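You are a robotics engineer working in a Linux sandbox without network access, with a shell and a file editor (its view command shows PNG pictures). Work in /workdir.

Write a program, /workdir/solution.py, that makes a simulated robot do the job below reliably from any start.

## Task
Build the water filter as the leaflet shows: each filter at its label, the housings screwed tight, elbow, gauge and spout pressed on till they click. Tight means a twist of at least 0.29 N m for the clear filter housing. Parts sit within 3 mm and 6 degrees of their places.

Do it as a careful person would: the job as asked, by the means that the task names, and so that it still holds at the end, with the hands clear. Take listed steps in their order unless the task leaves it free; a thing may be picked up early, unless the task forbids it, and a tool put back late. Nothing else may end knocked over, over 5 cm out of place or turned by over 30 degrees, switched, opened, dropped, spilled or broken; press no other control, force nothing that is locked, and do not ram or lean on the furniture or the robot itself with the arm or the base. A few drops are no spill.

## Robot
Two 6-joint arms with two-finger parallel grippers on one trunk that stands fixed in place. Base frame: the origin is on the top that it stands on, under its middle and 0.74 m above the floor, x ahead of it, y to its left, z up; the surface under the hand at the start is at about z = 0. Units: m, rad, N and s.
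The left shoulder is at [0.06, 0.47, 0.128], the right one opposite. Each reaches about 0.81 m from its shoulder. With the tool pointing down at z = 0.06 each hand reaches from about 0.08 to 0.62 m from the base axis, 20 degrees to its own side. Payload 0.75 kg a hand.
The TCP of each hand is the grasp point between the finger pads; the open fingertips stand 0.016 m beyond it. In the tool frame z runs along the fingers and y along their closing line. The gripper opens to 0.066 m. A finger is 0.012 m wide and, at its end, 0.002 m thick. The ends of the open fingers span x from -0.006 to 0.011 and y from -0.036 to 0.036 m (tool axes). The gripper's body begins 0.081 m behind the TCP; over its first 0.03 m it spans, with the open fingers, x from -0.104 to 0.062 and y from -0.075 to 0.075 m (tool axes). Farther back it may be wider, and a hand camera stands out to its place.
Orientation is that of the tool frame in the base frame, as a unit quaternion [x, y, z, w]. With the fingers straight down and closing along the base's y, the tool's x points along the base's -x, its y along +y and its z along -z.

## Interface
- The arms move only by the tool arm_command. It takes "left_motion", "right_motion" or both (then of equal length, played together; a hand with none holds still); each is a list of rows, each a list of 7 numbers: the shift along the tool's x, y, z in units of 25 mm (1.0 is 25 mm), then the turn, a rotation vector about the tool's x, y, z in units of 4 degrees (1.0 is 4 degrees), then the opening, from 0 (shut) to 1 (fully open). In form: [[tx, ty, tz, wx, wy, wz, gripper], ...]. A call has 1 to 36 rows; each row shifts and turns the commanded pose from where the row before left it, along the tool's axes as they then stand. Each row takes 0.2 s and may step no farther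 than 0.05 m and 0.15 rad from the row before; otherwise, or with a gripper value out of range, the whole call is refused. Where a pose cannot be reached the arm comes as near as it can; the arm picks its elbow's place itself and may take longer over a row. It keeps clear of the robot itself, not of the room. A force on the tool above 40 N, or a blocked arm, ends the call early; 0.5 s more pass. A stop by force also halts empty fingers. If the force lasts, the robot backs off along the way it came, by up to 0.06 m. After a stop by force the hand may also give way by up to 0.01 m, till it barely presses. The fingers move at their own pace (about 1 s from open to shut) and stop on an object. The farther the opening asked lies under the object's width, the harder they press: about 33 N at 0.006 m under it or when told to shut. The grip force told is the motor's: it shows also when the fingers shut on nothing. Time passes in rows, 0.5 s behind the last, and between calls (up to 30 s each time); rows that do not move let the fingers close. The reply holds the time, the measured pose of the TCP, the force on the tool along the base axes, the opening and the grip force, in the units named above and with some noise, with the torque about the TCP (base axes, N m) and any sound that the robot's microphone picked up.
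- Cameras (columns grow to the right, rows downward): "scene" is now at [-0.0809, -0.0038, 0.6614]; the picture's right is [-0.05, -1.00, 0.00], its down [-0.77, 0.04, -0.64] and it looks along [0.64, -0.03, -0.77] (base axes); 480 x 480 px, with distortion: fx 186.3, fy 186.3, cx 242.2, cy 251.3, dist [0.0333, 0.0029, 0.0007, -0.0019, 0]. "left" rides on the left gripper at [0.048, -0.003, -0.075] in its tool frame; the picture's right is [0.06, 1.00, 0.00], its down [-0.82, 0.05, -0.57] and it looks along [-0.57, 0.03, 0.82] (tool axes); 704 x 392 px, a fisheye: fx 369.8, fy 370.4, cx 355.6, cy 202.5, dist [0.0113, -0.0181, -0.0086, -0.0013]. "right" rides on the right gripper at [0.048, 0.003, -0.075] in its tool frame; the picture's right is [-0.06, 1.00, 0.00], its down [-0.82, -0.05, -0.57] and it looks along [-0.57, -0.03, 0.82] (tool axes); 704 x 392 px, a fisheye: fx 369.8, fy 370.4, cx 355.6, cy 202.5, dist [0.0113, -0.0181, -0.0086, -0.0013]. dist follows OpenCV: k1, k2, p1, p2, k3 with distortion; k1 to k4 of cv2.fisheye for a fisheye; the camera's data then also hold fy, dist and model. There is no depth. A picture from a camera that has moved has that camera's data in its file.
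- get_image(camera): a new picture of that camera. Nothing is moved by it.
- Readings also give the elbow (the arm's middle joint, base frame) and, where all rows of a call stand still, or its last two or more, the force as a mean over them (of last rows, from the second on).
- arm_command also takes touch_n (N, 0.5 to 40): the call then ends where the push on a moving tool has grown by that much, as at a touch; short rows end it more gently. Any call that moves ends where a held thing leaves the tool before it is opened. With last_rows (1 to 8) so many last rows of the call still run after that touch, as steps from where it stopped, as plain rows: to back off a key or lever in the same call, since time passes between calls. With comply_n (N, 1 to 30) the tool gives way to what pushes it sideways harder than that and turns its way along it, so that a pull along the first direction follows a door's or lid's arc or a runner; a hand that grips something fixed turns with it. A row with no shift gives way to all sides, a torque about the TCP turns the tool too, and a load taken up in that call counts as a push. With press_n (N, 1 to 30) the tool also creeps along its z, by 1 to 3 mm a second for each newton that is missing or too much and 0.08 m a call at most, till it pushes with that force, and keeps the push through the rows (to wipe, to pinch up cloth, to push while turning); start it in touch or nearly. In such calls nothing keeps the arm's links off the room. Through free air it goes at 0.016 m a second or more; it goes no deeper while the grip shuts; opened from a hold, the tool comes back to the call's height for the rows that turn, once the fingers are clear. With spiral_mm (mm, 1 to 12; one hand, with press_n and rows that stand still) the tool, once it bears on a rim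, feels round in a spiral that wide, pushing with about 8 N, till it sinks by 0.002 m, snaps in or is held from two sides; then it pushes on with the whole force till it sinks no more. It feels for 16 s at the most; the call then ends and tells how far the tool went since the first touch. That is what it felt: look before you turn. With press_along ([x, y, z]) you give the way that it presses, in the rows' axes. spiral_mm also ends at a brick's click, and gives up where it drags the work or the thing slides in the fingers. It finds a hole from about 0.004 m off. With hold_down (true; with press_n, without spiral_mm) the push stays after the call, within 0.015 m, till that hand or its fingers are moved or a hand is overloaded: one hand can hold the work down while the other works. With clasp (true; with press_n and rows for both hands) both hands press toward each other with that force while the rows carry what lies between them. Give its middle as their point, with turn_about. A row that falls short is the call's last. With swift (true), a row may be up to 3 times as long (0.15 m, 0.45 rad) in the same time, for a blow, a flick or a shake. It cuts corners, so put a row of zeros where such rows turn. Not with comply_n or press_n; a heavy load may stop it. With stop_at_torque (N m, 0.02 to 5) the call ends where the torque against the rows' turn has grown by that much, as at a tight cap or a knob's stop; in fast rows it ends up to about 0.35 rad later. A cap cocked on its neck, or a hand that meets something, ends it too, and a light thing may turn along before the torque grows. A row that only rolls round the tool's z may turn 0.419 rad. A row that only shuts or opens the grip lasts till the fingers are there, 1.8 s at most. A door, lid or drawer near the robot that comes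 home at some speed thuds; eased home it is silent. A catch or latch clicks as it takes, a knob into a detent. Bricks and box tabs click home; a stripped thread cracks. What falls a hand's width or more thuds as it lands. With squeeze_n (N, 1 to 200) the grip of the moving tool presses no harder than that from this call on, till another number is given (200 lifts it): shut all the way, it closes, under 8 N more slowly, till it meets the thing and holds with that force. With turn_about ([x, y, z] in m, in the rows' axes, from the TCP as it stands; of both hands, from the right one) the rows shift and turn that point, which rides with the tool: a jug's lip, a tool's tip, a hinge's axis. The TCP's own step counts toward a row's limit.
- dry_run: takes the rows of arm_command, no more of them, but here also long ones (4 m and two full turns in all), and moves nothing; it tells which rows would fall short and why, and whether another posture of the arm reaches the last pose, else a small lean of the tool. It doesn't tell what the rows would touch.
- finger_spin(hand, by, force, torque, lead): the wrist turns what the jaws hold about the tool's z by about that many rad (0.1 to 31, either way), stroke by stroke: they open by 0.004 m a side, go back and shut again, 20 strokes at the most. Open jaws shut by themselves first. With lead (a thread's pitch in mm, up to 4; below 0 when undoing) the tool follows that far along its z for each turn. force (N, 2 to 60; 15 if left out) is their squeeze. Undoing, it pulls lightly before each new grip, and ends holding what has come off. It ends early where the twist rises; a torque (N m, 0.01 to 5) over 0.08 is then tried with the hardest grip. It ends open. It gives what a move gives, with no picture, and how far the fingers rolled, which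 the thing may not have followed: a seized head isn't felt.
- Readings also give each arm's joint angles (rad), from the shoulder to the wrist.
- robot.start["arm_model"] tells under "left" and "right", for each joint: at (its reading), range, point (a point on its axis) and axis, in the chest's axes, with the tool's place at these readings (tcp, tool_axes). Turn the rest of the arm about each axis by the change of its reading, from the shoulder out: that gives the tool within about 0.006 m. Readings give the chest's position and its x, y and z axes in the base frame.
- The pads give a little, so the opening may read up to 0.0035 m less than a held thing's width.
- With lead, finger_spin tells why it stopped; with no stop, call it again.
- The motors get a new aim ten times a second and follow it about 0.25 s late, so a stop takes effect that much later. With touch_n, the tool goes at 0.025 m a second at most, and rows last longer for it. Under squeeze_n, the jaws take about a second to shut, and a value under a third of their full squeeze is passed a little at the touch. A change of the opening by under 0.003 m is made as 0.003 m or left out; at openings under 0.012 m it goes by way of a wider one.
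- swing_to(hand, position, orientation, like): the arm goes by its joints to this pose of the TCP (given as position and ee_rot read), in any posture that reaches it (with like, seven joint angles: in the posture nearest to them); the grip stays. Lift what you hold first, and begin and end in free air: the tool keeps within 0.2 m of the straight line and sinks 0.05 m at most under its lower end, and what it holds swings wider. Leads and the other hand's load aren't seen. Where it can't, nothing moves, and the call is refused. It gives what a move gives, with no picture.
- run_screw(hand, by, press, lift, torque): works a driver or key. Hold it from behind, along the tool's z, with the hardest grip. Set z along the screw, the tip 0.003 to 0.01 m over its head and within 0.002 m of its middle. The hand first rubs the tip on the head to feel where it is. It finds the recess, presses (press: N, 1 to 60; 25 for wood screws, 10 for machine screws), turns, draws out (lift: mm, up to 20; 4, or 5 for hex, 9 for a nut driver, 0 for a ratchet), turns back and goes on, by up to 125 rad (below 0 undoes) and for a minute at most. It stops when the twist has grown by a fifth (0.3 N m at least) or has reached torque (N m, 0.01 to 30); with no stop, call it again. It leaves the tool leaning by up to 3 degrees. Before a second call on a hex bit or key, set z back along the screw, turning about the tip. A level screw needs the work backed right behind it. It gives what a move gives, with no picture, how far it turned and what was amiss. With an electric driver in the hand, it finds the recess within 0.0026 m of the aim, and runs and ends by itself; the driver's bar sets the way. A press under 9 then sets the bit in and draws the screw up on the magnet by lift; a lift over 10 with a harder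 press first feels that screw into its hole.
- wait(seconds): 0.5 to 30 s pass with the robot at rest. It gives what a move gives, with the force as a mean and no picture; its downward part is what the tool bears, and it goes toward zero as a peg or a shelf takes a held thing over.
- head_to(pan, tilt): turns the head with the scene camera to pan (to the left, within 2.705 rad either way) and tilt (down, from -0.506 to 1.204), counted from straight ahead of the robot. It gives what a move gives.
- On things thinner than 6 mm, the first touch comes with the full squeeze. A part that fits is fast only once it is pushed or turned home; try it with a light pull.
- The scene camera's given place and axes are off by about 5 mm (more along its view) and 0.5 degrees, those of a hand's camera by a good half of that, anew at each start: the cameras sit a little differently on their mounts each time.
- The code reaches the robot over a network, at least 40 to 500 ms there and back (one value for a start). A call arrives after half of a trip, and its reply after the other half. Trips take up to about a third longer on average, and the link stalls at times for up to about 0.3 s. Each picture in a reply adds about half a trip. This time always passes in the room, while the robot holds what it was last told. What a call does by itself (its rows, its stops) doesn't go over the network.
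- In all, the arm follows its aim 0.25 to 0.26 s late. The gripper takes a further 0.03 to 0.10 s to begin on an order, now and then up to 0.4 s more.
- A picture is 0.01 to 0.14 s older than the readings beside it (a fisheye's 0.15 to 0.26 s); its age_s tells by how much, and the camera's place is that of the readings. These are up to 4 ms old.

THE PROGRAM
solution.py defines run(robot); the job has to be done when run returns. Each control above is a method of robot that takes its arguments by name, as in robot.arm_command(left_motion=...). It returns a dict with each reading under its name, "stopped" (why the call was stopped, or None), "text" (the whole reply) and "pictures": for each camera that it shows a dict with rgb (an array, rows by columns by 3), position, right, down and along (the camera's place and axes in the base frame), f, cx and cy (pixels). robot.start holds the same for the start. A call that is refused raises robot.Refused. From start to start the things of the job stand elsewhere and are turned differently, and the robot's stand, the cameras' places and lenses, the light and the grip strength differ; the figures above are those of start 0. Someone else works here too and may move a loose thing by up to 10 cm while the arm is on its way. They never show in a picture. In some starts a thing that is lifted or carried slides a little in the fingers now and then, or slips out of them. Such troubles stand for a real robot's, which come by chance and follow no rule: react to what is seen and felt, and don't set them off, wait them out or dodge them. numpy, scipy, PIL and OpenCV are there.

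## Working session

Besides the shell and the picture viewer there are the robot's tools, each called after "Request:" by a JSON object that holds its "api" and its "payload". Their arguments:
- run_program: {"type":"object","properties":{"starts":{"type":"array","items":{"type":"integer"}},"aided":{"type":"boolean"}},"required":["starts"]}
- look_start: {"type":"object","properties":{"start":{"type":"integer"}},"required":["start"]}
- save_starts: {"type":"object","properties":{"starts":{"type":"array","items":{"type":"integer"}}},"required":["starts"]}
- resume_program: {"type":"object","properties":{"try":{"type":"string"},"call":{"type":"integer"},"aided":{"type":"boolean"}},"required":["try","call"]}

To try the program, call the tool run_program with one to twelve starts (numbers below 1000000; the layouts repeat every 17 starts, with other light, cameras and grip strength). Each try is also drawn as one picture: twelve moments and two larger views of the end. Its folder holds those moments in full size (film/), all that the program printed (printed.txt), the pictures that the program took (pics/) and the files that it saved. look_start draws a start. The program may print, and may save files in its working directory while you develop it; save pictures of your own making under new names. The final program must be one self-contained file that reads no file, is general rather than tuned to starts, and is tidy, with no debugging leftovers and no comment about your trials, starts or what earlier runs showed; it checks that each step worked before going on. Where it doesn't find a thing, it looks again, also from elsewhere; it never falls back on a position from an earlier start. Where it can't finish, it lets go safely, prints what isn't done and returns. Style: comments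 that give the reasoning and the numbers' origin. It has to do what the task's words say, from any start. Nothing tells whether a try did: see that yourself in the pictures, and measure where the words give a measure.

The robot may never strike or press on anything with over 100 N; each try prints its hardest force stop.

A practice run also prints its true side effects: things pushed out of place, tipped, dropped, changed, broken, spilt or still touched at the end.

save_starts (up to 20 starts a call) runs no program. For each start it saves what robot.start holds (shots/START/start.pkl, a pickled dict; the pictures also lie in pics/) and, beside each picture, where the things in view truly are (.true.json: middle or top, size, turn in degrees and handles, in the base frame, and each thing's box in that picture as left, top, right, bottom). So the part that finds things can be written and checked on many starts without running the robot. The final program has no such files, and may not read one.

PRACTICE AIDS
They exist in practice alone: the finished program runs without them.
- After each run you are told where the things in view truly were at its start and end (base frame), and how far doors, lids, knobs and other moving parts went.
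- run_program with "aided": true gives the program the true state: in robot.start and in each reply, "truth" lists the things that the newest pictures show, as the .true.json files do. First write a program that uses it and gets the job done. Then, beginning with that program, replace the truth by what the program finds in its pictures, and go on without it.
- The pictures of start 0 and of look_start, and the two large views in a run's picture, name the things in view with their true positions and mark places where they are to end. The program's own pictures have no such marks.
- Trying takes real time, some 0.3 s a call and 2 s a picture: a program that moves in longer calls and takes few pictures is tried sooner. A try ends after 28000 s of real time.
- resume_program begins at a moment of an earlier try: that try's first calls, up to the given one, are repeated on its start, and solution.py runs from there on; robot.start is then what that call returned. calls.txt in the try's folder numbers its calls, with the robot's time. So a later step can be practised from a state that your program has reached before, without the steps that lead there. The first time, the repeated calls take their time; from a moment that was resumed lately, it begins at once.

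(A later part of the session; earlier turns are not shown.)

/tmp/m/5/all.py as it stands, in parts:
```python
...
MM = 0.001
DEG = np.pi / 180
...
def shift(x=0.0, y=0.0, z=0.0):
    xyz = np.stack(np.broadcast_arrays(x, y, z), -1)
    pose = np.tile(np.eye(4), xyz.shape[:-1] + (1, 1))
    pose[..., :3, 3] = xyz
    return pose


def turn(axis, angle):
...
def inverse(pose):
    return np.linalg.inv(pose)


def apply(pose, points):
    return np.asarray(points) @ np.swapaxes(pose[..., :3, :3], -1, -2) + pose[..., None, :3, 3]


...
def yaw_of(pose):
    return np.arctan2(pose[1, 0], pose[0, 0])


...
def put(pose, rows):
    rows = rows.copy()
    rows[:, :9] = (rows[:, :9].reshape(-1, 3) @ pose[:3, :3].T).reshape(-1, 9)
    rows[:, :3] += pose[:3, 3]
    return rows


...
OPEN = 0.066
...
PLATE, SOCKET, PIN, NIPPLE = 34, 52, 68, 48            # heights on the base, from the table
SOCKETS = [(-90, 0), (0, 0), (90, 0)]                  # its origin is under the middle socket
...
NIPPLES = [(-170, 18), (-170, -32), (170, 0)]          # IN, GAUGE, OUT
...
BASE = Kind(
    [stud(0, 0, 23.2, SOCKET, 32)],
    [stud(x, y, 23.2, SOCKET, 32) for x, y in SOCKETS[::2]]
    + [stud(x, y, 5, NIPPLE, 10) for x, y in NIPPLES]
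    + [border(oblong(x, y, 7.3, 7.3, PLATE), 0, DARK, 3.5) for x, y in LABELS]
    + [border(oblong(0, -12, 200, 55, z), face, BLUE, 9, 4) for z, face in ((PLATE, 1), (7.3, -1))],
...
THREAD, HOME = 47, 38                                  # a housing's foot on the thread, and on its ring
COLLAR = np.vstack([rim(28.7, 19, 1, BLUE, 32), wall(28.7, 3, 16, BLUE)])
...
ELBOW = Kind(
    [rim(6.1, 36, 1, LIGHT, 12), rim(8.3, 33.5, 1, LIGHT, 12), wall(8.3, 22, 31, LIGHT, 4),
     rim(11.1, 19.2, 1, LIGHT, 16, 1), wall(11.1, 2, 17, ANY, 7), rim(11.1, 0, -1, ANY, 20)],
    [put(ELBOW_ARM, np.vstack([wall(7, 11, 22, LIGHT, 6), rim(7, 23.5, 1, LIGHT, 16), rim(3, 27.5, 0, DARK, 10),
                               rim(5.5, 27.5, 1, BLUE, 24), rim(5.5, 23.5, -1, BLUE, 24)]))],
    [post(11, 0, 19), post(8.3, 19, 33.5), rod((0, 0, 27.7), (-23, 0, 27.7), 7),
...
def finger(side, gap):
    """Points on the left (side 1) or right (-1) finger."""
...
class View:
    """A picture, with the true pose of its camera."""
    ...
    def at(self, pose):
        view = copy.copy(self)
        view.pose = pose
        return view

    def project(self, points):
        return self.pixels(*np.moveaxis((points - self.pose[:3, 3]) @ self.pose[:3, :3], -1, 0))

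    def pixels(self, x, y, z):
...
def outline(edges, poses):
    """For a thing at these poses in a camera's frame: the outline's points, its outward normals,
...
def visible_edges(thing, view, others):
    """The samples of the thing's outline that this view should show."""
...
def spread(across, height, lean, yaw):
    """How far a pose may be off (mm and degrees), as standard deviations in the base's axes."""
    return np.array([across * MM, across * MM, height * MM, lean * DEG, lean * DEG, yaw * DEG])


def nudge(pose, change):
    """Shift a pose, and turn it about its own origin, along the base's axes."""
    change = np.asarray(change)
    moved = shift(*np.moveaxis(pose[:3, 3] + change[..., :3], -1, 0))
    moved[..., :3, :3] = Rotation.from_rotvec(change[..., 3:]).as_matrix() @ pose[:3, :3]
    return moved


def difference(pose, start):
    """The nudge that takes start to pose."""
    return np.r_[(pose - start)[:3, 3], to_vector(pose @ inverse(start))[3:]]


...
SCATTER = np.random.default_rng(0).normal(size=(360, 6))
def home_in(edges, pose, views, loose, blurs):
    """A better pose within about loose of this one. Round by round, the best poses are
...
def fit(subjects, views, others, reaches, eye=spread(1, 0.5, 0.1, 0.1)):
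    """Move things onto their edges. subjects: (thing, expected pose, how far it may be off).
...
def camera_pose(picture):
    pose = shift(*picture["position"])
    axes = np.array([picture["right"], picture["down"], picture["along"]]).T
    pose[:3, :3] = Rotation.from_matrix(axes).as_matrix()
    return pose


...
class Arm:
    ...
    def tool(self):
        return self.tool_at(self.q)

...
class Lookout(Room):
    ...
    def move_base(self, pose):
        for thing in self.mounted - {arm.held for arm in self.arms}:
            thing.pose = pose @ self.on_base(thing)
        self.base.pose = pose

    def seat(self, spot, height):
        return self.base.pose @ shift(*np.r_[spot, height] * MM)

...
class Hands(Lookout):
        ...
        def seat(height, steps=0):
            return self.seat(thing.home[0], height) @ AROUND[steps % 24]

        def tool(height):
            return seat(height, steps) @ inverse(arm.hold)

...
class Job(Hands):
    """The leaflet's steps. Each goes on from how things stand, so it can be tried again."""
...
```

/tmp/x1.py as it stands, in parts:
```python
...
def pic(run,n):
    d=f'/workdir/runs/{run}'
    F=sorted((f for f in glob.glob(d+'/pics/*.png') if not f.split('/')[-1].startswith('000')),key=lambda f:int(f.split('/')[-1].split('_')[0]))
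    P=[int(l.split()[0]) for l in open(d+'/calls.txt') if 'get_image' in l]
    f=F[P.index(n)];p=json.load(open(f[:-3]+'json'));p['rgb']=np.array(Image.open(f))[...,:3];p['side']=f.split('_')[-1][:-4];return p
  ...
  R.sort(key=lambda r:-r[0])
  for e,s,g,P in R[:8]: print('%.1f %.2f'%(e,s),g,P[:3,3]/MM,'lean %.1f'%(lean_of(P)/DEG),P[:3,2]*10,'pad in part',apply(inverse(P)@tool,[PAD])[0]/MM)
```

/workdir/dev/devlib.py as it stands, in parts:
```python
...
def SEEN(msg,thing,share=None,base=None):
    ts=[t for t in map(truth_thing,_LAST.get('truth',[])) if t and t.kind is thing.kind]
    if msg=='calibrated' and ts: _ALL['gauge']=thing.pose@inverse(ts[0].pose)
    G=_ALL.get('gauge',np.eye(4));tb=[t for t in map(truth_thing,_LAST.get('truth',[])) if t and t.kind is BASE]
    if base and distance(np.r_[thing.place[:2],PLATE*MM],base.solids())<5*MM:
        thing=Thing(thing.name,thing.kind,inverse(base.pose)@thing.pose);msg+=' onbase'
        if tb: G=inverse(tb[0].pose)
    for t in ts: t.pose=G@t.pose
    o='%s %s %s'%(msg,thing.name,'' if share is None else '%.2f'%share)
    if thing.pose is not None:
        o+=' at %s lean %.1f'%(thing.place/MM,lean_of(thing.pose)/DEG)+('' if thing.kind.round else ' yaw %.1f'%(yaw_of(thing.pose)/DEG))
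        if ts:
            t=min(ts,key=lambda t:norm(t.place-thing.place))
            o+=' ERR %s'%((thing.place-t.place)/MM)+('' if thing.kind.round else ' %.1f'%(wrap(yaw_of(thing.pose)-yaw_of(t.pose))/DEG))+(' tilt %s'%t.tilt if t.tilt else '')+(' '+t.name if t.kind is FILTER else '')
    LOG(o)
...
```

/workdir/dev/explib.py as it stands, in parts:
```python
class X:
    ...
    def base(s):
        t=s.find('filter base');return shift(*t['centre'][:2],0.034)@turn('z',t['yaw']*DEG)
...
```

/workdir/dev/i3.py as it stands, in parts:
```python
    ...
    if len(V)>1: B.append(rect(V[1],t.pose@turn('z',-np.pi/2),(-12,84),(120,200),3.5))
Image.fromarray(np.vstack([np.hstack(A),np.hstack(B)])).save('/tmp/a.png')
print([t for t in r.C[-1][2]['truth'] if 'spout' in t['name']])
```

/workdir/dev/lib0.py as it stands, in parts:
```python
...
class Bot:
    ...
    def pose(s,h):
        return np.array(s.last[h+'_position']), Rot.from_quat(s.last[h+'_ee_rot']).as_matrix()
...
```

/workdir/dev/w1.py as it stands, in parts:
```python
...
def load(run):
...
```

```bash
cd /workdir; for d in runs/02[1-9]_* runs/03[01]_*; do sed -n '/STEP elbow/,/STEP gauge/p' $d/out.txt 2>/dev/null | awk -v d=$d '/ plan elbow/{g=$5" "$7} /inspect . onbase/{l=$0} /station/{s=l} /spiral|caught/{print d, "   SPIRAL"} END{if(s) print d,g,s}' | sed 's/runs.//; s/inspect . onbase elbow//' | cut -c1-170; done
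```

```text
023_start34 left 21 [642 992s]     0.69 at [-170.6   18.5   50.5] lean 0.1 yaw 0.6 ERR [-0.1 -0.6  0.5] -0.4 tilt 1
023_start38    SPIRAL
023_start38    SPIRAL
023_start38 left 0 [609 840s]     0.72 at [-170.3   17.2   53. ] lean 0.4 yaw -0.2 ERR [-0.9 -1.1  1. ] 0.8 tilt 1
023_start42 right 21 [600 1000s]     0.68 at [-170.1   18.9   51.8] lean 0.7 yaw 0.7 ERR [-0.2 -1.2 -0.2] -1.3 tilt 1
023_start43 right 1 [542 778s]     0.71 at [-169.2   17.8   52.1] lean 0.3 yaw 0.2 ERR [0.8 1.5 1.1] -0.8 tilt 1
023_start44 right 1 [602 1037s]     0.75 at [-169.6   18.3   52.2] lean 0.5 yaw -0.1 ERR [ 0.4 -0.3  0.2] -0.1 tilt 1
023_start49 left 0 [725 1004s]     0.67 at [-170.2   17.5   51.9] lean 0.9 yaw -0.3 ERR [ 0.9  1.3 -0.1] 0.7 tilt 1
025_start52    SPIRAL
025_start52    SPIRAL
025_start52 left 0 [630 994s]     0.71 at [-169.4   18.5   51.6] lean 0.1 yaw 0.4 ERR [ 0.9 -1.5  0.6] 0.4
025_start53    SPIRAL
025_start53    SPIRAL
025_start53 right 0 [578 769s]     0.55 at [-169.7   18.1   53.3] lean 0.9 yaw -3.0 ERR [0.6 0.8 0.3] -1.0 tilt 1
025_start54 left 0 [663 903s]     0.68 at [-169.6   18.5   51.2] lean 0.9 yaw 0.2 ERR [0.9 0.4 0.2] -0.8 tilt 3
025_start56 left 0 [619 886s]     0.66 at [-169.9   18.2   52.1] lean 0.5 yaw 0.8 ERR [ 0.4 -1.9  0.1] 0.8 tilt 6
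025_start58 right 0 [703 1279s]     0.68 at [-170.    17.9   51.9] lean 0.1 yaw 0.3 ERR [ 0.5 -0.9  0.9] -0.7 tilt 1
031_start62 left 0 [559 950s]     0.70 at [-170.2   17.9   51.7] lean 0.3 yaw -0.4 ERR [ 1.3 -1.   0.7] -0.4 tilt 2
031_start63    SPIRAL
031_start63    SPIRAL
031_start63 right 0 [591 861s]     0.73 at [-169.8   17.8   52.6] lean 0.4 yaw -0.0 ERR [-0.4  0.7  0.6] -1.0
031_start64 left 0 [661 902s]     0.77 at [-170.7   17.7   51.5] lean 0.2 yaw -1.8 ERR [-0.7 -0.9  0.5] 1.2 tilt 1
031_start65 left 1 [621 958s]     0.71 at [-170.4   17.9   52.5] lean 0.5 yaw -0.3 ERR [-0.2 -0.9  0.5] -0.3 tilt 1
031_start67 left 0 [688 982s]     0.71 at [-170.2   17.6   51.4] lean 2.1 yaw -5.8 ERR [ 0.2 -0.1  0.4] 2.2 tilt 1
031_start74    SPIRAL
031_start74    SPIRAL
031_start74 left 0 [589 908s]     0.59 at [-170.    17.4   50.7] lean 1.9 yaw -0.3 ERR [ 0.4 -1.3  0.7] -0.3 tilt 2
```

```bash
cd /workdir; for d in runs/02[3-9]_* runs/03[013]_*; do grep -E "STEP|station|spiral|caught" $d/out.txt | grep -B2 -A2 ">> arm_command.*spiral" | grep -v "^--" | sed "s,^,${d#runs/} ," | sed 's/press_along.*\]}//' | cut -c1-330; done | grep -E "spiral|caught"; echo; grep -B14 -A16 ">> arm_command.*spiral" runs/031_start74/out.txt | cut -c1-150 | tail -32
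```

```text
023_start38 [614 855s]   >> arm_command {'spiral_mm': 3, 'press_n': 5, ' ['the left tool went since the first touch: [-0.0015, 0.0011, -0.0132]', 'stopped in row 3 (left hand): it sank and bears again, or is held from two sides; the commanded pose is now the measured one'] 
023_start38 [614 855s]     spiral [ -1.1   0.8 -13.2] [ 1.3 -0.3  3.9] sup 3.8
023_start43 [383 523s]   >> arm_command {'spiral_mm': 3, 'press_n': 5, ' ['the left tool went since the first touch: [-0.0016, 0.0018, -0.0052]', 'stopped in row 3 (left hand): it sank and bears again, or is held from two sides; the commanded pose is now the measured one'] 
023_start43 [383 523s]     spiral [-1.5  1.7 -5.2] [-2.3  4.8 -3.4] sup -1.8
024_start35 [465 886s]   >> arm_command {'spiral_mm': 3, 'press_n': 5, ' ['the right tool went since the first touch: [-0.0017, -0.0004, -0.0123]', 'stopped in row 3 (right hand): it sank and bears again, or is held from two sides; the commanded pose is now the measured one'] 
024_start35 [465 886s]     spiral [ -1.5  -0.2 -12.6] [-1.7 -0.7  1.7] sup 1.6
025_start52 [634 1006s]   >> arm_command {'spiral_mm': 3, 'press_n': 5, ' ['the left tool went since the first touch: [-0.0011, 0.0002, -0.0123]', 'stopped in row 3 (left hand): it sank and bears again, or is held from two sides; the commanded pose is now the measured one'] 
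025_start52 [634 1006s]     spiral [ -0.9  -0.1 -12.4] [ 1.3 -1.5  0.6] sup 0.4
025_start53 [583 781s]   >> arm_command {'spiral_mm': 3, 'press_n': 5, ' ['the right tool went since the first touch: [0.0002, -0.0015, -0.013]', 'stopped in row 3 (right hand): it sank and bears again, or is held from two sides; the commanded pose is now the measured one'] 
025_start53 [583 781s]     spiral [  0.2  -1.6 -13. ] [-0.9 -3.3  3.3] sup 3.2
025_start53 [636 853s]   >> arm_command {'spiral_mm': 3, 'press_n': 5, ' ['the right tool went since the first touch: [-0.0001, -0.0015, -0.0137]', 'stopped in row 3 (right hand): it sank and bears again, or is held from two sides; the commanded pose is now the measured one'] 
025_start53 [636 853s]     spiral [  0.   -1.6 -13.7] [-0.3 -2.   2.5] sup 2.5
025_start54 [725 1005s]   >> arm_command {'spiral_mm': 3, 'press_n': 5, ' ['the left tool went since the first touch: [-0.0012, 0.0021, -0.001]'] 
025_start54 [725 1005s]     spiral [ -1.1   1.9 -11.7] [  4.3 -11.5   7.4] sup 8.1
031_start62 [665 1154s]   >> arm_command {'spiral_mm': 3, 'press_n': 5, ' ['the right tool went since the first touch: [-0.0019, 0.0013, -0.001]'] 
031_start62 [665 1154s]     spiral [ -2.    1.3 -11.4] [-4.4 -4.   6.8] sup 6.5
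031_start63 [595 872s]   >> arm_command {'spiral_mm': 3, 'press_n': 5, ' ['the right tool went since the first touch: [0.0003, -0.002, -0.014]', 'stopped in row 3 (right hand): it sank and bears again, or is held from two sides; the commanded pose is now the measured one'] 
031_start63 [595 872s]     spiral [  0.1  -1.7 -14.3] [0.9 1.5 4.8] sup 5.1
031_start63 [639 934s]   >> arm_command {'spiral_mm': 3, 'press_n': 5, ' ['the right tool went since the first touch: [-0.0006, 0.0026, -0.0059]', 'stopped in row 3 (right hand): it sank and bears again, or is held from two sides; the commanded pose is now the measured one'] 
031_start63 [639 934s]     spiral [-0.3  2.5 -5.8] [-1.9 -2.6 -0.2] sup -0.3
031_start64 [723 986s]   >> arm_command {'spiral_mm': 3, 'press_n': 5, ' ['the left tool went since the first touch: [-0.0003, 0.0005, -0.0127]', 'stopped in row 3 (left hand): it sank and bears again, or is held from two sides; the commanded pose is now the measured one'] 
031_start64 [723 986s]     spiral [ -0.    0.4 -12.7] [ 0.4 -0.3  4.3] sup 3.8
031_start74 [595 922s]   >> arm_command {'spiral_mm': 3, 'press_n': 5, ' ['the left tool went since the first touch: [-0.001, 0.0014, -0.0129]', 'stopped in row 3 (left hand): it sank and bears again, or is held from two sides; the commanded pose is now the measured one'] 
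031_start74 [595 922s]     spiral [ -1.    1.4 -12.9] [ 0.8 -1.2  3.5] sup 3.5

[584 905s]     creep [-0.3  0.6  1.2] sup -1.5 bend 0.81 [13.8 -1. ]
[585 906s]     creep [ 2.  -1.4  0.9] sup 1.8 bend 0.81 [13.8  5. ]
[586 907s]     creep [-0.   0.8 -1.1] sup -0.5 bend 0.81 [11.2  5. ]
[587 908s]     creep [-0.7 -0.1 -1.2] sup -2.7 bend 0.81 [-13.8   5. ]
[589 908s]     register 61 base 0.72 at [327.    3.4  -0.6] lean 0.1 yaw -134.0 ERR [ 0.5  1.8 -0.6] -0.1
[589 908s]     register 144 base 0.77 at [324.9   1.1   0.8] lean 0.2 yaw -133.7 ERR [-1.6 -0.6  0.8] 0.3
[589 908s]    inspect 2 onbase elbow 0.59 at [-170.    17.4   50.7] lean 1.9 yaw -0.3 ERR [ 0.4 -1.3  0.7] -0.3 tilt 2
[589 908s]   station 52 miss [-0.4  0.4 -1.3]
[589 908s]     creep [-0.4  0.4 14.7] sup -2.7 bend 0.81 [-13.8   5. ]
[590 910s]     creep [ 0.7 -1.2 14.4] sup 0.4 bend 0.84 [-7.9  5. ]
[591 912s]     creep [ 1.  -1.  14.6] sup 2.5 bend 0.84 [13.7 -5. ]
[592 913s]     creep [ 0.1 -0.6 13.4] sup 5.9 bend 0.83 [13.7 -1.5]
[593 914s]     creep [ 0.5 -0.8 13.1] sup 13.4 bend 0.83 [13.8  5. ]
[594 915s]     ease [457.5 110.3  88.5] sup 2.0
[595 922s]   >> arm_command {'spiral_mm': 3, 'press_n': 5, 'press_along': [-0.020800735729925548, -0.030426254246589627, 0.999320555400326]} ['the lef
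[595 922s]     spiral [ -1.    1.4 -12.9] [ 0.8 -1.2  3.5] sup 3.5
[595 922s]     creep [ 0.1 -0.4 -0. ] sup 3.5 bend 0.90 [14.4  3.3]
[597 922s]     register 50 base 0.74 at [327.2   3.4  -1.3] lean 0.1 yaw -134.0 ERR [ 0.6  1.8 -1.3] -0.1
[597 922s]     register 135 base 0.77 at [324.7   1.1   0.9] lean 0.3 yaw -134.0 ERR [-1.8 -0.5  0.9] -0.0
[597 922s]    inspect 2 onbase elbow 0.69 at [-170.4   18.3   36.1] lean 1.4 yaw 0.6 ERR [ 0.  -0.4  1.1] 0.6 tilt 1
[598 924s]     press 6 [-0.1 -0.  -0. ] [ 2.8 -2.2  8.8]
[599 926s]     press 9 [-0.1  0.   0. ] [ 2.6 -2.7 10.2]
[600 927s]     press 12 [-0.1  0.   0. ] [-3.3  2.7 10.2]
[601 928s]     press 15 [-0.1 -0.  -0.1] [-5.4  4.8 15.3]
[602 930s]     press 18 [-0.1 -0.  -0.2] [-0.8  0.3 21.4]
[603 931s]   >> arm_command {} ['heard: snap'] 
[603 931s]     press 21 [-0.3 -0.1 -1.3] [-0.4  0.5 23.3]
[609 936s]     register 139 base 0.80 at [327.8   3.5  -0.1] lean 0.1 yaw -134.1 ERR [ 1.2  1.9 -0.1] -0.1
[609 936s]     register 133 base 0.76 at [324.7   1.2   1. ] lean 0.1 yaw -133.8 ERR [-1.9 -0.5  1. ] 0.2
[609 936s]    inspect 2 onbase elbow 0.63 at [-169.3   17.8   33.9] lean 2.4 yaw 3.9 ERR [ 0.4 -0.2 -0.1] 3.9
[609 936s] STEP gauge 0grep: runs/027_start57/out.txt: No such file or directory
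```

```bash
cd /workdir; export OMP_NUM_THREADS=1 OPENBLAS_NUM_THREADS=1; sed -n '630,668p' runs/034_start118/calls.txt | awk '{printf "%s:%s:%s ",$1,$2,substr($4,1,3)}'; echo; cat src/25_vision.py | sed -n 1,253p
```

```text
630:893.7:arm 631:895.2:arm 632:900.5:arm 633:906.9:arm 634:907.0:get 635:907.1:get 636:911.1:arm 637:911.2:get 638:913.7:arm 639:914.5:arm 640:914.6:get 641:914.8:get 642:918.4:arm 643:918.5:get 644:920.3:arm 645:921.3:arm 646:922.1:arm 647:922.9:arm 648:940.2:arm 649:941.2:arm 650:942.0:arm 651:942.8:arm 652:943.7:arm 653:945.2:arm 654:951.0:arm 655:957.0:arm 656:957.1:get 657:959.1:arm 658:960.0:arm 659:960.8:arm 660:961.6:arm 661:962.5:arm 662:963.8:arm 663:965.9:arm 664:968.0:arm 665:971.0:arm 666:971.1:get 667:976.9:arm 668:980.7:arm 
# ------------------------------------------------------------------ vision
# Things are found by laying their outlines over the pictures: score() tries many poses
# roughly, fit() draws one of them onto the edges to a fraction of a pixel.

class View:
    """A picture, with the true pose of its camera."""

    def __init__(self, picture, pose, fingers=()):
        self.pose = pose
        self.focal = np.float32([picture["f"], picture["fy"]])
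        self.centre = np.float32([picture["cx"], picture["cy"]])
        self.dist, self.fisheye = np.float32(picture["dist"]), picture["model"] == "fisheye"
        # The offset keeps the grain of nearly black pixels from counting as contrast.
        self.colour = cv2.GaussianBlur(picture["rgb"].astype(np.float32), (0, 0), 0.7) + 12
        self.log = np.log(self.colour)
        self.clear = np.zeros(self.colour.shape[:2], np.uint8)
        self.clear[1:-1, 1:-1] = 1
        self.clear = cv2.erode(self.without(fingers).clear, np.ones((5, 5), np.uint8))
        self.screens = []                              # solids of the other arm at that time

    def without(self, hulls):
        """This view, less what lies behind these sets of points."""
        view = copy.copy(self)
        view.clear = self.clear.copy()
        for points in hulls:
            cv2.fillConvexPoly(view.clear, cv2.convexHull(self.project(points).astype(np.int32)), 0)
        return view

    def at(self, pose):
        view = copy.copy(self)
        view.pose = pose
        return view

    def project(self, points):
        return self.pixels(*np.moveaxis((points - self.pose[:3, 3]) @ self.pose[:3, :3], -1, 0))

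    def pixels(self, x, y, z):
        k = self.dist
        if self.fisheye:
            off = np.sqrt(x * x + y * y) + 1e-9
            angle = np.arctan2(off, z)
            s = np.minimum(angle, 1.2) ** 2
            gain = angle * (1 + s * (k[0] + s * (k[1] + s * (k[2] + s * k[3])))) / off
            x, y = x * gain, y * gain
        else:
            x, y = np.clip([x, y] / np.maximum(z, 1e-3), -3, 3)
            s = x * x + y * y
            gain = 1 + s * (k[0] + s * (k[1] + s * k[4]))
            x, y = (x * gain + 2 * k[2] * x * y + k[3] * (s + 2 * x * x),
                    y * gain + 2 * k[3] * x * y + k[2] * (s + 2 * y * y))
        return np.stack([x * self.focal[0] + self.centre[0], y * self.focal[1] + self.centre[1]], -1)


def sample(image, pixels):
    return cv2.remap(image, np.float32(pixels), None, cv2.INTER_LINEAR, None, cv2.BORDER_REPLICATE)


def outline(edges, poses):
    """For a thing at these poses in a camera's frame: the outline's points, its outward normals,
    its tangents (each coordinate x poses x samples), and which samples are outline at all."""
    edges, poses = np.float32(edges), np.float32(poses)
    turned = np.moveaxis(poses[:, :3, :3], 1, 0)
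    centre = turned @ edges[:, 0:3].T + poses[:, :3, 3].T[..., None]
    along, outward = turned @ edges[:, 3:6].T, turned @ edges[:, 6:9].T
    back = along * (centre * along).sum(0) - centre
    span = np.sqrt((back * back).sum(0)) + 1e-6
    back /= span
    side = along[[1, 2, 0]] * back[[2, 0, 1]] - along[[2, 0, 1]] * back[[1, 2, 0]]
    sine = np.minimum(edges[:, 9] / span, 1)
    normal = back * sine + side * np.copysign(np.sqrt(1 - sine ** 2), (side * outward).sum(0) + 1e-6)
    shows = ((normal * outward).sum(0) > edges[:, 10]) & (sine < 0.8)
    return centre + normal * edges[:, 9], normal, along, shows


def score(edges, poses, views, blur):
    """From -1 to 1: how well the contrasts across the outline, probed blur metres to either
    side, are those expected. Contrast along an edge counts against it."""
    if len(poses) > 1000:
        return np.concatenate([score(edges, poses[k:k + 1000], views, blur)
                               for k in range(0, len(poses), 1000)])
    contrast, unsigned = np.float32(edges[:, 11:]), ~edges[:, 11:].any(1)
    total, count = 0, 0.15 * len(edges)
    for view in views:
        point, normal, along, shows = outline(edges, inverse(view.pose) @ poses)
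        at = view.pixels(*point)
        out, on = view.pixels(*point + blur * normal) - at, view.pixels(*point + blur * along) - at
        step = sample(view.log, at - out) - sample(view.log, at + out)
        answer = np.einsum("psc,sc->ps", step, contrast)
        if unsigned.any():
            drift = sample(view.log, at - on) - sample(view.log, at + on)
            answer = np.where(unsigned, (np.abs(step) - np.abs(drift)) @ np.float32(LIGHT), answer)
        shows &= sample(view.clear, at) > 0
        total = total + (np.clip(answer / 0.25, -1, 1) * shows).sum(1)
        count = count + shows.sum(1)
    return total / count


def best_poses(edges, poses, views, blur, count=1):
    """The best few poses. Of very many, most are first weeded out with a part of the edges."""
    if len(poses) > 1500:
        some = edges[np.linspace(0, len(edges) - 1, min(40, len(edges))).astype(int)]
        poses = poses[np.argsort(-score(some, poses, views, blur))[:600]]
    return poses[np.argsort(-score(edges, poses, views, blur))[:count]]


def distinct(poses, apart, count, points=((0, 0, 0),)):
    """The first few poses that put some of these points so far from where earlier ones put them."""
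    chosen = []
    while len(poses) and len(chosen) < count:
        chosen.append(poses[0])
        places = apply(poses, points)
        poses = poses[norm(places - places[0]).max(1) > apart]
    return chosen


def in_sight(points, eye, solids):
    """Which of the points no solid hides from the eye."""
    shares = np.r_[0.008, 0.014, 0.022, 0.035, np.arange(0.05, 0.9, 0.04)]
    rays = points[..., None, :] + (eye - points)[..., None, :] * shares[:, None]
    return distance(rays, solids, 0.0).min(-1) > -1 * MM


def off_stem(kind, pose, view):
    """The spout's shiny stem is full of edges, which a neck laid over it would take for its own."""
    return view.without([apply(pose, skin([post(8, 0, 170)]))]) if kind is SPOUT else view


def visible_edges(thing, view, others):
    """The samples of the thing's outline that this view should show."""
    edges = thing.kind.edges
    point, normal, _, shows = outline(edges, (inverse(view.pose) @ thing.pose)[None])
    pixels, core = view.pixels(*point), len(thing.kind.core)
    shows = shows[0] & (sample(view.clear, pixels)[0] > 0)
    shows[core:] &= sample(off_stem(thing.kind, thing.pose, view).clear, pixels)[0, core:] > 0
    screens = view.screens + [solid for other in others if other is not thing
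                              for solid in other.solids(opaque=True)]
    if not thing.kind.round:
        screens = screens + thing.solids(opaque=True)
    beside = apply(view.pose, (point + 1.2 * MM * normal)[:, 0, shows].T)
    return edges[shows][in_sight(beside, view.pose[:3, 3], screens)]


def find_edges(edges, pose, view, reach):
    """Look up to reach pixels across the outline for the picture's edge. Gives the outline's
    points and normals, its pixels per metre, the edge's offset in pixels, and where one is."""
    point, normal, along, _ = outline(edges, (inverse(view.pose) @ pose)[None])
    at = view.pixels(*point)[0]
    out = (view.pixels(*point + MM * normal)[0] - at) / MM
    on = unit(view.pixels(*point + MM * along)[0] - at)[:, None]
    steps = np.arange(-reach - 2, reach + 2.1, 0.5)
    line = at[:, None] + unit(out)[:, None] * steps[:, None]
    colour = sum(sample(view.colour, line + k * on) for k in (-1.2, 0, 1.2)) / 3
    slope = norm(colour[:, 5:-3] - colour[:, 3:-5])
    agrees = np.einsum("psc,pc->ps", np.log(colour[:, 1:-7] / colour[:, 7:-1]), edges[:, 11:])
    agrees[~edges[:, 11:].any(1)] = 1
    before, here, after = slope[:, :-2], slope[:, 1:-1], slope[:, 2:]
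    steps = steps[5:-5]
    merit = (((here >= before) & (here > after) & (here > 4)) * np.sqrt(here)
             * np.clip(0.5 + agrees[:, 1:-1] / 0.15, 0.25, 1) / (1 + (steps / reach) ** 2))
    best = np.arange(len(edges)), merit.argmax(1)
    bend = np.minimum(before[best] - 2 * here[best] + after[best], -1e-6)
    offset = steps[best[1]] + 0.25 * np.clip((before[best] - after[best]) / bend, -1, 1)
    return (apply(view.pose, point[:, 0].T), normal[:, 0].T @ view.pose[:3, :3].T, norm(out),
            offset, merit[best] > 0)


def spread(across, height, lean, yaw):
    """How far a pose may be off (mm and degrees), as standard deviations in the base's axes."""
    return np.array([across * MM, across * MM, height * MM, lean * DEG, lean * DEG, yaw * DEG])


def nudge(pose, change):
    """Shift a pose, and turn it about its own origin, along the base's axes."""
    change = np.asarray(change)
    moved = shift(*np.moveaxis(pose[:3, 3] + change[..., :3], -1, 0))
    moved[..., :3, :3] = Rotation.from_rotvec(change[..., 3:]).as_matrix() @ pose[:3, :3]
    return moved


def difference(pose, start):
    """The nudge that takes start to pose."""
    return np.r_[(pose - start)[:3, 3], to_vector(pose @ inverse(start))[3:]]


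def nearest(poses, pose, loose):
    return min(poses, key=lambda other: norm(difference(pose, other) / loose), default=pose)


SCATTER = np.random.default_rng(0).normal(size=(360, 6))


def home_in(edges, pose, views, loose, blurs):
    """A better pose within about loose of this one. Round by round, the best poses are
    scattered less widely and scored more sharply."""
    pivot, poses = np.eye(4), pose[None]
    for blur in blurs:
        changes = np.array_split(SCATTER * loose * (blur / blurs[0]) ** 1.5, len(poses))
        poses = np.concatenate([poses] + [nudge(pose @ pivot, change) @ inverse(pivot)
                                          for pose, change in zip(poses, changes)])
        pivot, poses = shift(*edges[:, :3].mean(0)), best_poses(edges, poses, views, blur * MM, 5)
    return poses[0]


def best_turn(kind, pose, views):
    """The turn about its own axis in which a thing that isn't round matches best."""
    turns = pose @ turn("z", np.arange(0, 360, 3) * DEG)
    views = [off_stem(kind, pose, view) for view in views]
    return best_poses(kind.edges[len(kind.core):], turns, views, (3 if kind is SPOUT else 1.5) * MM)[0]


# share: how much of the visible outline lies on an edge; evidence: how many samples do, less half
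# of all (clutter gives up to that); covariance: of the pose; cameras: their poses after the fit.
Fit = collections.namedtuple("Fit", "share evidence covariance cameras")


def fit(subjects, views, others, reaches, eye=spread(1, 0.5, 0.1, 0.1)):
    """Move things onto their edges. subjects: (thing, expected pose, how far it may be off).
    The first camera is taken as right; the others may be off by eye. Gives the first thing's Fit."""
    things, expected, loose = zip(*subjects)
    views = [view.at(view.pose) for view in views]
    bodies = [*things, *views]
    stiffness = np.concatenate([*loose, eye / 1000] + [eye] * (len(views) - 1)) ** -2.0
    moved = np.concatenate([difference(thing.pose, pose) for thing, pose in zip(things, expected)]
                           + [np.zeros(6)] * len(views))
    sights = [(t, v, visible_edges(thing, view, others))
              for t, thing in enumerate(things) for v, view in enumerate(views, len(things))]
    sights = [sight for sight in sights if len(sight[2])]
    count = sum(len(edges) for t, _, edges in sights if t == 0)
    if not count:
        return Fit(0.0, 0.0, np.diag(loose[0] ** 2), [view.pose for view in views])
    for reach in reaches:
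        blocks = []
        for t, v, edges in sights:
            point, normal, scale, offset, found = find_edges(edges, bodies[t].pose, bodies[v], reach)
            block = np.zeros((len(edges), len(moved)))
            for index, sign in ((t, 1), (v, -1)):
                lever = np.cross(point - bodies[index].pose[:3, 3], normal)
                block[:, 6 * index:6 * index + 6] = sign * scale[:, None] * np.c_[normal, lever]
            blocks.append((block, offset, found))
        slopes, offset, found = (np.concatenate(column) for column in zip(*blocks))
        change = np.zeros(len(moved))
        for width in np.geomspace(reach, max(reach / 5, 0.7), 5):      # outliers fade out
            weight = found / (1 + ((offset - slopes @ change) / width) ** 2) ** 2
            firmness = slopes.T @ (slopes * weight[:, None]) + np.diag(stiffness)
            change = np.linalg.solve(firmness, slopes.T @ (weight * offset) - stiffness * moved)
        moved += change
        for body, step in zip(bodies, change.reshape(-1, 6)):
            body.pose = nudge(body.pose, step)
    on_edge = (found & (np.abs(offset - slopes @ change) < 1.2))[:count].sum()
    return Fit(on_edge / (count + 4), on_edge - count / 2, inverse(firmness)[:6, :6],
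               [view.pose for view in views])
```

```bash
cd /workdir; export OMP_NUM_THREADS=1 OPENBLAS_NUM_THREADS=1; cat > /tmp/y1.py <<'E'
import sys,pickle;sys.path.insert(0,'/tmp')
from x1 import *
import cv2
run='034_start118'
C=pickle.load(open('/workdir/runs/031_start62/calls.pkl','rb'))
class R: start=dict(C[0][2])
j=Job(R);A={a.side:a for a in j.arms}
for t in j.things: t.pose=None
B0=shift(.287,.018)@turn('z',-28*DEG)@shift(0,.012);j.base.pose=B0
for s in SOCKETS: BASE.edges=np.vstack([BASE.edges,put(shift(*np.r_[s,HOME]*MM),COLLAR)])
for L,h in((j.rings,PLATE),(j.filters,SOCKET),(j.housings,HOME)):
    for t,s in zip(L,SOCKETS): t.pose=j.seat(s,h);j.mounted.add(t)
def view(n):
    p=pic(run,n);a=A[p['side']];c=camera_pose(p);tool=c@inverse(a.mount)
    v=View(p,c,[apply(tool,finger(s,.0165 if a.side=='left' else OPEN)) for s in(1,-1)])
    best=[]
    for ch in SCATTER[:60]:
        j.move_base(B0);e=visible_edges(j.base,v,j.things)
        g=home_in(e,nudge(B0,ch*spread(6,6,2,2)),[v],spread(6,6,2,2),(6,3,1.5));j.move_base(g)
        r=fit([(j.base,B0,spread(15,15,4,4))],[v],j.things,(10,7,4,3));best.append((r.evidence,r.share,j.base.pose));j.base.pose=g
    e,s,P=max(best,key=lambda b:b[0]);j.move_base(B0);v=v.at(B0@inverse(P)@c);print(n,'base share %.2f'%s,e,difference(v.pose,c)/spread(1,1,1,1));v.rgb=p['rgb'];v.tool=v.pose@inverse(a.mount);return v
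V={n:view(n) for n in(634,637,640,641,643)}
pickle.dump(V,open('/tmp/y1.pkl','wb'))
t=j.fittings[0];ims=[]
for ns in((634,637),(640,641),(640,643),(641,643),(640,641,643)):
    vs=[V[n] for n in ns];tool=V[634 if ns[0]==634 else 640].tool;Rr=[];g0=tool@inverse(ELBOW.grips[0])
    for ch in SCATTER[:60]:
        t.pose=nudge(g0,ch*spread(2,2,3,4));r=fit([(t,g0,spread(3,3,4,6))],vs,j.things,(7,4,3));Rr.append((r.evidence,r.share,t.pose,r.cameras))
    Rr.sort(key=lambda r:-r[0]);print(ns,'tool axis on base',(inverse(B0)@g0)[:3,2]/DEG,'nominal',(inverse(j.seat(NIPPLES[0],0))@g0)[:3,3]/MM)
    for e,s,P,c in Rr[:20:4]:
        P=inverse(j.seat(NIPPLES[0],0))@P;print('   %.1f %.2f'%(e,s),P[:3,3]/MM,'lean',P[:2,2]/DEG,'yaw %.1f'%(yaw_of(P)/DEG))
    if ns[0]==634 or len(ns)==3:
      t.pose=Rr[0][2]
      for v,c in zip(vs,Rr[0][3]):
        v=v.at(c);m=v.project(apply(t.pose,[[0,0,.012]]))[0].astype(int);x0,y0=max(m[0]-90,0),max(m[1]-90,0);im=cv2.resize(np.ascontiguousarray(v.rgb[y0:y0+180,x0:x0+180,::-1]),(540,540),interpolation=cv2.INTER_CUBIC)
        for th,col in((t,(0,0,255)),(j.base,(0,255,0))):
            e=visible_edges(th,v,j.things);pt=outline(e,(inverse(v.pose)@th.pose)[None])[0]
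            for p in v.pixels(*pt)[0]: cv2.circle(im,(int((p[0]-x0+.5)*3),int((p[1]-y0+.5)*3)),1,col,-1)
        ims.append(im)
cv2.imwrite('/tmp/a.png',np.vstack([np.hstack(ims[:2]+[0*ims[0]]),np.hstack(ims[2:])]))
E
time python3 /tmp/y1.py
```

```text
634 base share 0.72 23.5 [-1.2 -4.4 -4.2  1.2 -2.3 -1.4]
637 base share 0.87 73.0 [-6.   2.2 -4.1  1.  -0.9 -0.5]
640 base share 0.71 17.5 [-0.5 -3.3 -4.6  1.  -2.  -1.4]
641 base share 0.82 66.0 [-6.3  2.3 -4.   0.9 -0.9 -0.5]
643 base share 0.68 22.0 [-2.   0.8 -3.  -0.2 -0.9 -0.4]
(634, 637) tool axis on base [-0.3 -1.7 57.3] nominal [ 0.5 -1.4 77.8]
   24.0 0.63 [-1.7 -2.  76.6] lean [-0.9 -5.5] yaw 5.5
   14.5 0.57 [-0.1 -1.7 75.6] lean [-4.2 -0.4] yaw 1.7
   7.0 0.53 [-2.2 -2.4 76.6] lean [-5.  -1.6] yaw 0.1
   6.0 0.52 [ 3.1 -2.7 77.2] lean [-3.3  2.8] yaw 8.3
   4.5 0.51 [ 0.7 -2.7 76.8] lean [-3.8 -2.4] yaw 3.4
(640, 641) tool axis on base [ 5.2 -2.1 57. ] nominal [ 7.7 -5.4 56.8]
   28.0 0.65 [ 6.7 -5.8 56.6] lean [ 1.3 -2.9] yaw 11.0
   9.5 0.54 [ 5.5 -6.  53.8] lean [ 4.2 -0.9] yaw 2.0
   7.0 0.53 [ 6.5 -5.7 55.4] lean [ 2.2 -3. ] yaw -4.6
   4.5 0.51 [ 5.8 -5.9 55.4] lean [ 3.5 -2. ] yaw 0.9
   1.0 0.49 [10.5 -7.  56.4] lean [1.1 4.1] yaw 5.9
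(640, 643) tool axis on base [ 5.2 -2.1 57. ] nominal [ 7.7 -5.4 56.8]
   29.5 0.66 [ 5.  -6.3 56. ] lean [ 5.  -1.4] yaw 11.4
   9.0 0.54 [ 6.2 -5.8 55.6] lean [ 2.2 -2.2] yaw 2.7
   3.5 0.51 [ 6.1 -5.8 55.4] lean [ 2.9 -2.8] yaw -4.6
   1.0 0.49 [ 5.6 -5.9 55.2] lean [ 6.3 -1.7] yaw -3.9
   -1.5 0.48 [ 5.3 -5.9 55.9] lean [ 7.3 -6. ] yaw 0.5
(641, 643) tool axis on base [ 5.2 -2.1 57. ] nominal [ 7.7 -5.4 56.8]
   25.5 0.64 [ 3.7 -5.8 55.7] lean [ 6.9 -3.8] yaw 9.2
   22.5 0.62 [ 3.8 -6.2 55.8] lean [ 7.2 -3. ] yaw 10.6
   21.5 0.61 [ 3.7 -5.9 55.8] lean [ 6.9 -3.7] yaw 8.6
   21.0 0.61 [ 4.1 -6.2 55.9] lean [ 6.9 -3.1] yaw 10.6
   20.0 0.60 [ 3.7 -5.8 55.5] lean [ 6.8 -3.4] yaw 9.7
(640, 641, 643) tool axis on base [ 5.2 -2.1 57. ] nominal [ 7.7 -5.4 56.8]
   34.5 0.63 [ 4.7 -6.4 55.9] lean [ 5.5 -1.2] yaw 11.4
   18.5 0.56 [ 6.1 -5.8 55.8] lean [ 2.8 -2.3] yaw 2.9
   7.0 0.52 [ 5.6 -5.8 56.1] lean [ 6.8 -6.2] yaw 1.4
   4.0 0.51 [ 7.8 -6.9 56.4] lean [ 0.9 -4.6] yaw 0.2
   0.0 0.49 [ 7.1 -7.  56.1] lean [ 3.6 -1.9] yaw 4.5
real	0m11.372s
user	0m11.010s
sys	0m0.136s
```

View /tmp/a.png

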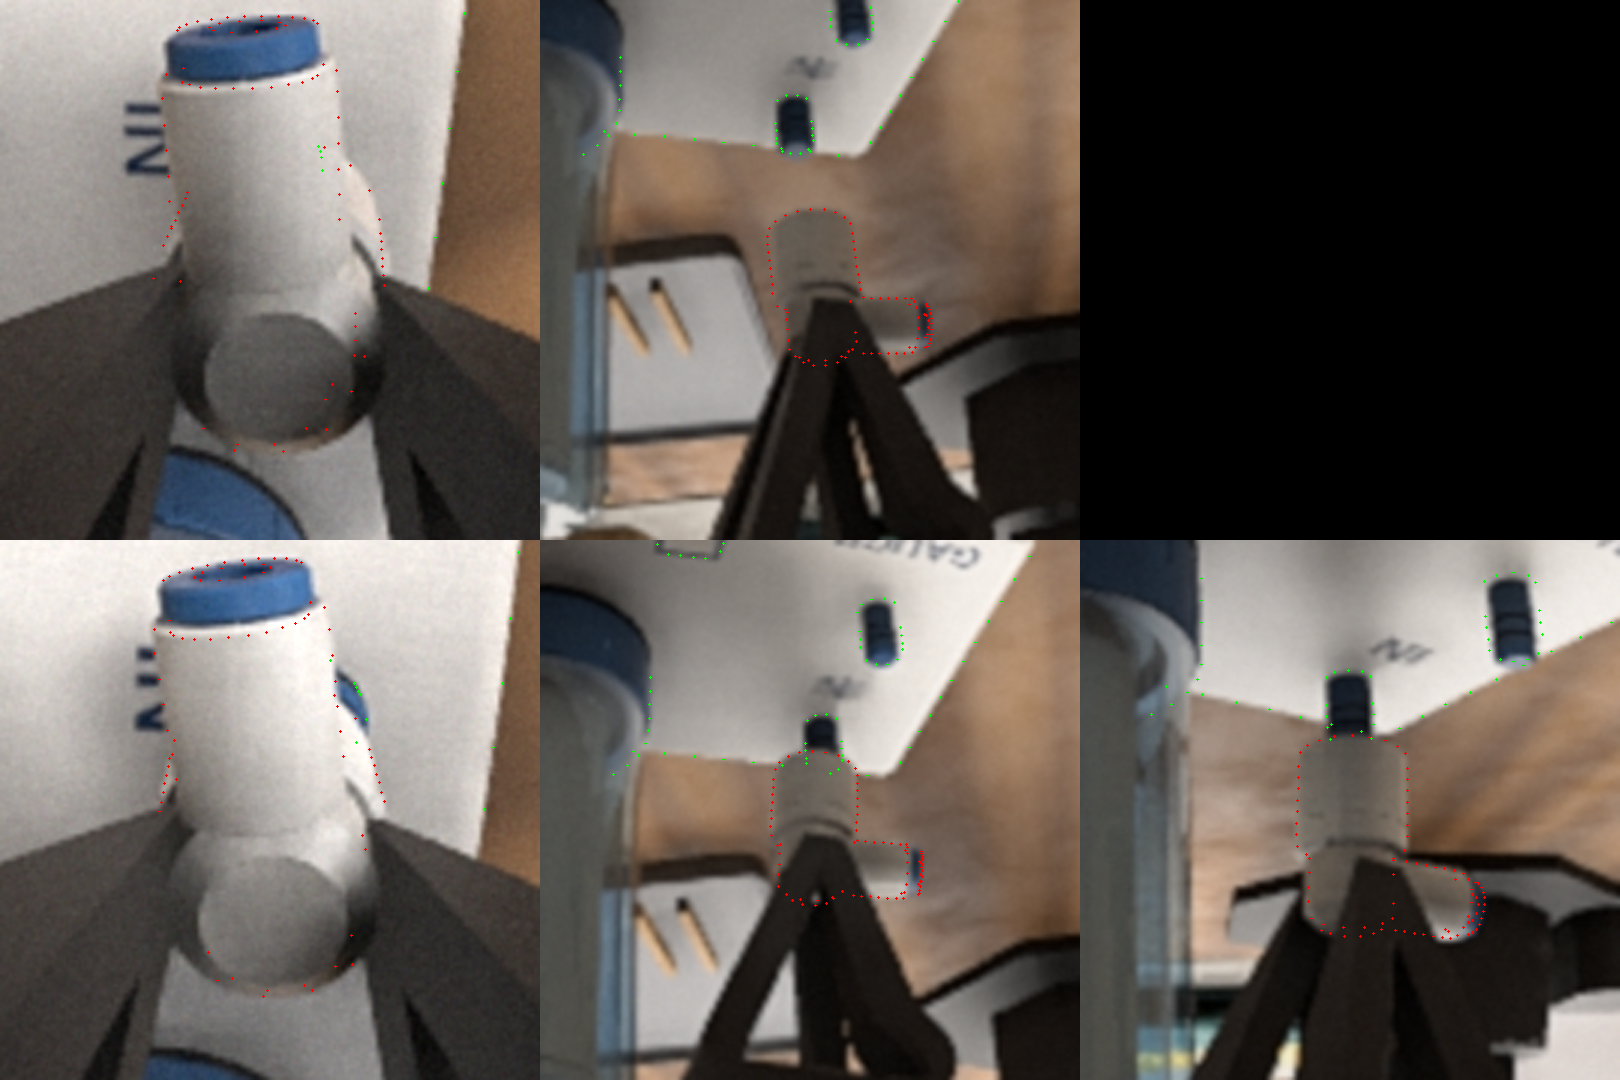

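Request:
{"api": "save_starts", "payload": {"starts": [118]}}

```text
shots/118: start.pkl, pics/000_scene.true.json, pics/000_right.true.json, pics/000_left.true.json
```

```bash
cd /workdir; sed -n 1,135p src/30_arm.py; cat dev/replay.py | head -50
```

```text
# ------------------------------------------------------------------ arms

ROW_UNITS = np.repeat([25 * MM, 4 * DEG], 3)
HAND_SKIN = np.vstack([skin(HAND[:2], 14 * MM), skin(HAND[2:], 24 * MM)])


class Trouble(Exception):
    """Something didn't go as planned; the step is tried again from how things then stand."""


class Link:
    """The robot, with its latest readings and whether a fitting has clicked (and not popped off)."""

    def __init__(self, robot):
        self.robot = robot
        self.state = dict(robot.start)
        self.clicked = False

    def call(self, name, **arguments):
        try:
            reply = getattr(self.robot, name)(**arguments)
        except self.robot.Refused as refusal:
            raise Trouble(f"a call was refused: {refusal}") from refusal
        self.state.update(reply)
        for line in reply["text"].splitlines():
            for sound in re.findall("snap|click|pop", line) if line.startswith("heard") else ():
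                self.clicked = sound != "pop"
        return reply


def camera_pose(picture):
    pose = shift(*picture["position"])
    axes = np.array([picture["right"], picture["down"], picture["along"]]).T
    pose[:3, :3] = Rotation.from_matrix(axes).as_matrix()
    return pose


def rows_for(step):
    """A step of the tool as one row, or as several where one may not go that far."""
    vector = np.round(to_vector(step), 7)
    if norm(vector[:3]) < 0.049 and norm(vector[3:]) < (0.148 if vector[:5].any() else 0.415):
        return [vector / ROW_UNITS]
    half = from_vector(vector / 2)
    return rows_for(half) + rows_for(inverse(half) @ step)


class Arm:
    """One arm: its kinematics, their calibration, the room it takes and its basic moves.

    Joints: waist, shoulder, elbow, forearm roll, wrist pitch, wrist roll, the rolls counted
    as on the right arm. Poses given to and by an Arm are true ones, not the motors' readings.
    errors: 6 joint offsets, the shoulder's shift and turn, the camera's shift and turn.
    """

    STIFFNESS = np.array([65, 215, 410, 52, 75, 9.0])  # N m / rad, measured against a fixed grip

    def __init__(self, link, side):
        self.link, self.side = link, side
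        model = link.state["arm_model"][side]
        real = [0, 1, 3, 4, 5, 6]                      # the third joint listed cannot move
        points = np.array(model["point"]) + link.state["chest position"]
        way = model["axis"][0][2]
        self.real, self.sign = real, np.array([way, 1, 1, way, 1, way])
        self.ends = np.array(model["range"])[real] + [0.06, -0.06]
        self.shoulder = points[1]
        self.upper = norm(points[3] - points[1])
        self.fore = norm(points[5] - points[3])
        self.hand = norm(np.array(model["tcp"]) - model["point"][5])
        waist = way * model["at"][0]
        out = (points[3] - points[1]) @ [np.cos(waist), np.sin(waist), 0]
        self.crook = np.arctan2(out, points[3, 2] - points[1, 2]) - model["at"][1]
        # Plans keep short of the joints' ends, of a straight elbow and of where the wrist flips.
        self.limits = self.ends + [0.04, -0.04]
        self.limits[2:5] = [self.crook + 0.4, 2.6], [-2.4, 2.4], [0.3, 2.1]
        tool = self.chain(np.array(model["at"])[real] * self.sign)[-1]
        self.mount = inverse(tool) @ camera_pose(link.state["pictures"][side])
        self.errors = np.zeros(18)
        self.gap = OPEN                                # as commanded
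        self.slack = np.zeros(6)                       # command less reading less sag
        self.held, self.hold, self.grip = None, None, None   # what, its pose in the tool, how
        self.goal, self.shunned = self.q, []           # postures: the latest, and troublesome ones

    # ---- kinematics

    def chain(self, q):
        """Poses of elbow, wrist and tool as the motors would read them."""
        q = np.moveaxis(q, -1, 0)
        elbow = (shift(*self.shoulder) @ turn("z", q[0]) @ turn("y", q[1] + self.crook)
                 @ shift(z=self.upper))
        wrist = elbow @ turn("y", q[2] - self.crook) @ shift(z=self.fore)
        tool = wrist @ turn("z", q[3]) @ turn("y", q[4]) @ turn("z", q[5]) @ shift(z=self.hand)
        return elbow, wrist, tool

    def unchain(self, tool, least_bend=0.0):
        """Inverse of chain, elbow up. A pose out of reach is drawn in at the same height."""
        x, y, z = np.moveaxis(tool[..., :3, 3] - self.hand * tool[..., :3, 2] - self.shoulder, -1, 0)
        squares, product = self.upper ** 2 + self.fore ** 2, 2 * self.upper * self.fore
        bend = np.arccos(np.clip((x * x + y * y + z * z - squares) / product, -1, np.cos(least_bend)))
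        span = np.sqrt(squares + product * np.cos(bend))
        waist = np.arctan2(y, x)
        lean = (np.arccos(np.minimum(z / span, 1))
                - np.arctan2(self.fore * np.sin(bend), self.upper + self.fore * np.cos(bend)))
        rest = turn("y", -lean - bend) @ turn("z", -waist) @ tool
        return np.stack([waist, lean - self.crook, bend + self.crook,
                         np.arctan2(rest[..., 1, 2], rest[..., 0, 2]),
                         np.arccos(np.clip(rest[..., 2, 2], -1, 1)),
                         np.arctan2(rest[..., 2, 1], -rest[..., 2, 0])], -1)

    def root(self):
        return shift(*self.shoulder) @ from_vector(self.errors[6:12]) @ shift(*-self.shoulder)

    def tool_at(self, q):
        return self.root() @ self.chain(q + self.errors[:6])[-1]

    def eye(self):
        """The camera's pose in the tool's frame."""
        return shift(*self.errors[12:15]) @ self.mount @ from_vector(np.r_[0, 0, 0, self.errors[15:]])

    def joints_near(self, tool):
        """Joint readings that put the tool as near to that pose as it comes. They keep 7 mm short
        of a straight elbow: a command may be 3 mm off, and an elbow that passes through stays there."""
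        return np.clip(self.unchain(inverse(self.root()) @ tool, 0.3) - self.errors[:6], *self.ends.T)

    def joints_for(self, tool):
        """Joint readings that put the tool there; NaN where no plan should count on it."""
        q = self.joints_near(tool)
        allowed = ((q > self.limits[:, 0]) & (q < self.limits[:, 1])).all(-1, keepdims=True)
        return np.where(allowed, q, np.nan)

    # ---- readings

    def reading(self, name):
        return np.array(self.link.state[f"{self.side}_{name}"])

    @property
# replay.py run start : runs that try's own program on its recorded replies, dumps the state before each inspect
import sys,os,pickle,glob,copy,numpy as np
from PIL import Image
n,st=sys.argv[1],int(sys.argv[2]);d=f'/workdir/runs/{n}_start{st}';C=pickle.load(open(d+'/calls.pkl','rb'))
F=sorted((f for f in glob.glob(d+'/pics/*.png') if not f.split('/')[-1].startswith('000')),key=lambda f:int(f.split('/')[-1].split('_')[0]));P=[i for i,c in enumerate(C) if c[0]=='get_image']
class Rob:
    class Refused(Exception): pass
    start=C[0][2];i=0
    def __getattr__(s,name):
        def f(**a):
            s.i+=1;c=C[s.i];assert c[0]==name,(s.i,name)
            if isinstance(c[2],str): raise s.Refused(c[2])
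            r=copy.deepcopy(c[2])
            if name=='get_image': r['pictures'][a['camera']]['rgb']=np.array(Image.open(F[P.index(s.i)]))[...,:3]
            return r
        return f
os.makedirs(f'/tmp/rp/{n}_{st}',exist_ok=True);os.chdir(f'/tmp/rp/{n}_{st}');g={};exec(compile(open(d+'/solution.py').read(),d+'/solution.py','exec'),g);D=[];rob=Rob();old=g['Lookout'].inspect
oldlook=g['Lookout'].look
def look(s,arm):
    v=oldlook(s,arm);v.call=rob.i;return v
g['Lookout'].look=look
def inspect(s,thing,views,loose,or_at):
    T=s.things;f=sys._getframe(1);e=dict(i=rob.i,thing=T.index(thing),arm=s.arms.index(f.f_locals['arm']),loose=loose,poses=[t.pose for t in T],mounted=[T.index(t) for t in s.mounted],edges=s.base.kind.edges,home=thing.home,
        arms=[(x.errors,T.index(x.held) if x.held else None,x.hold,x.grip) for x in s.arms],caller=sys._getframe(2).f_code.co_name,name=thing.name,alt=np.float32(or_at),views=[v.call for v in views]);D.append(e)
    try: e['ok']=False;e['ok']=old(s,thing,views,loose,or_at);return e['ok']
    finally: e['result']=thing.pose,s.base.pose
g['Lookout'].inspect=inspect;g['print']=lambda *a,**k:print(*a,**k) if 'file' in k else None
g['run'](rob);pickle.dump(D,open(d+'/inspects.pkl','wb'));print(n,st,len(D),rob.i,len(C)-1)
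```

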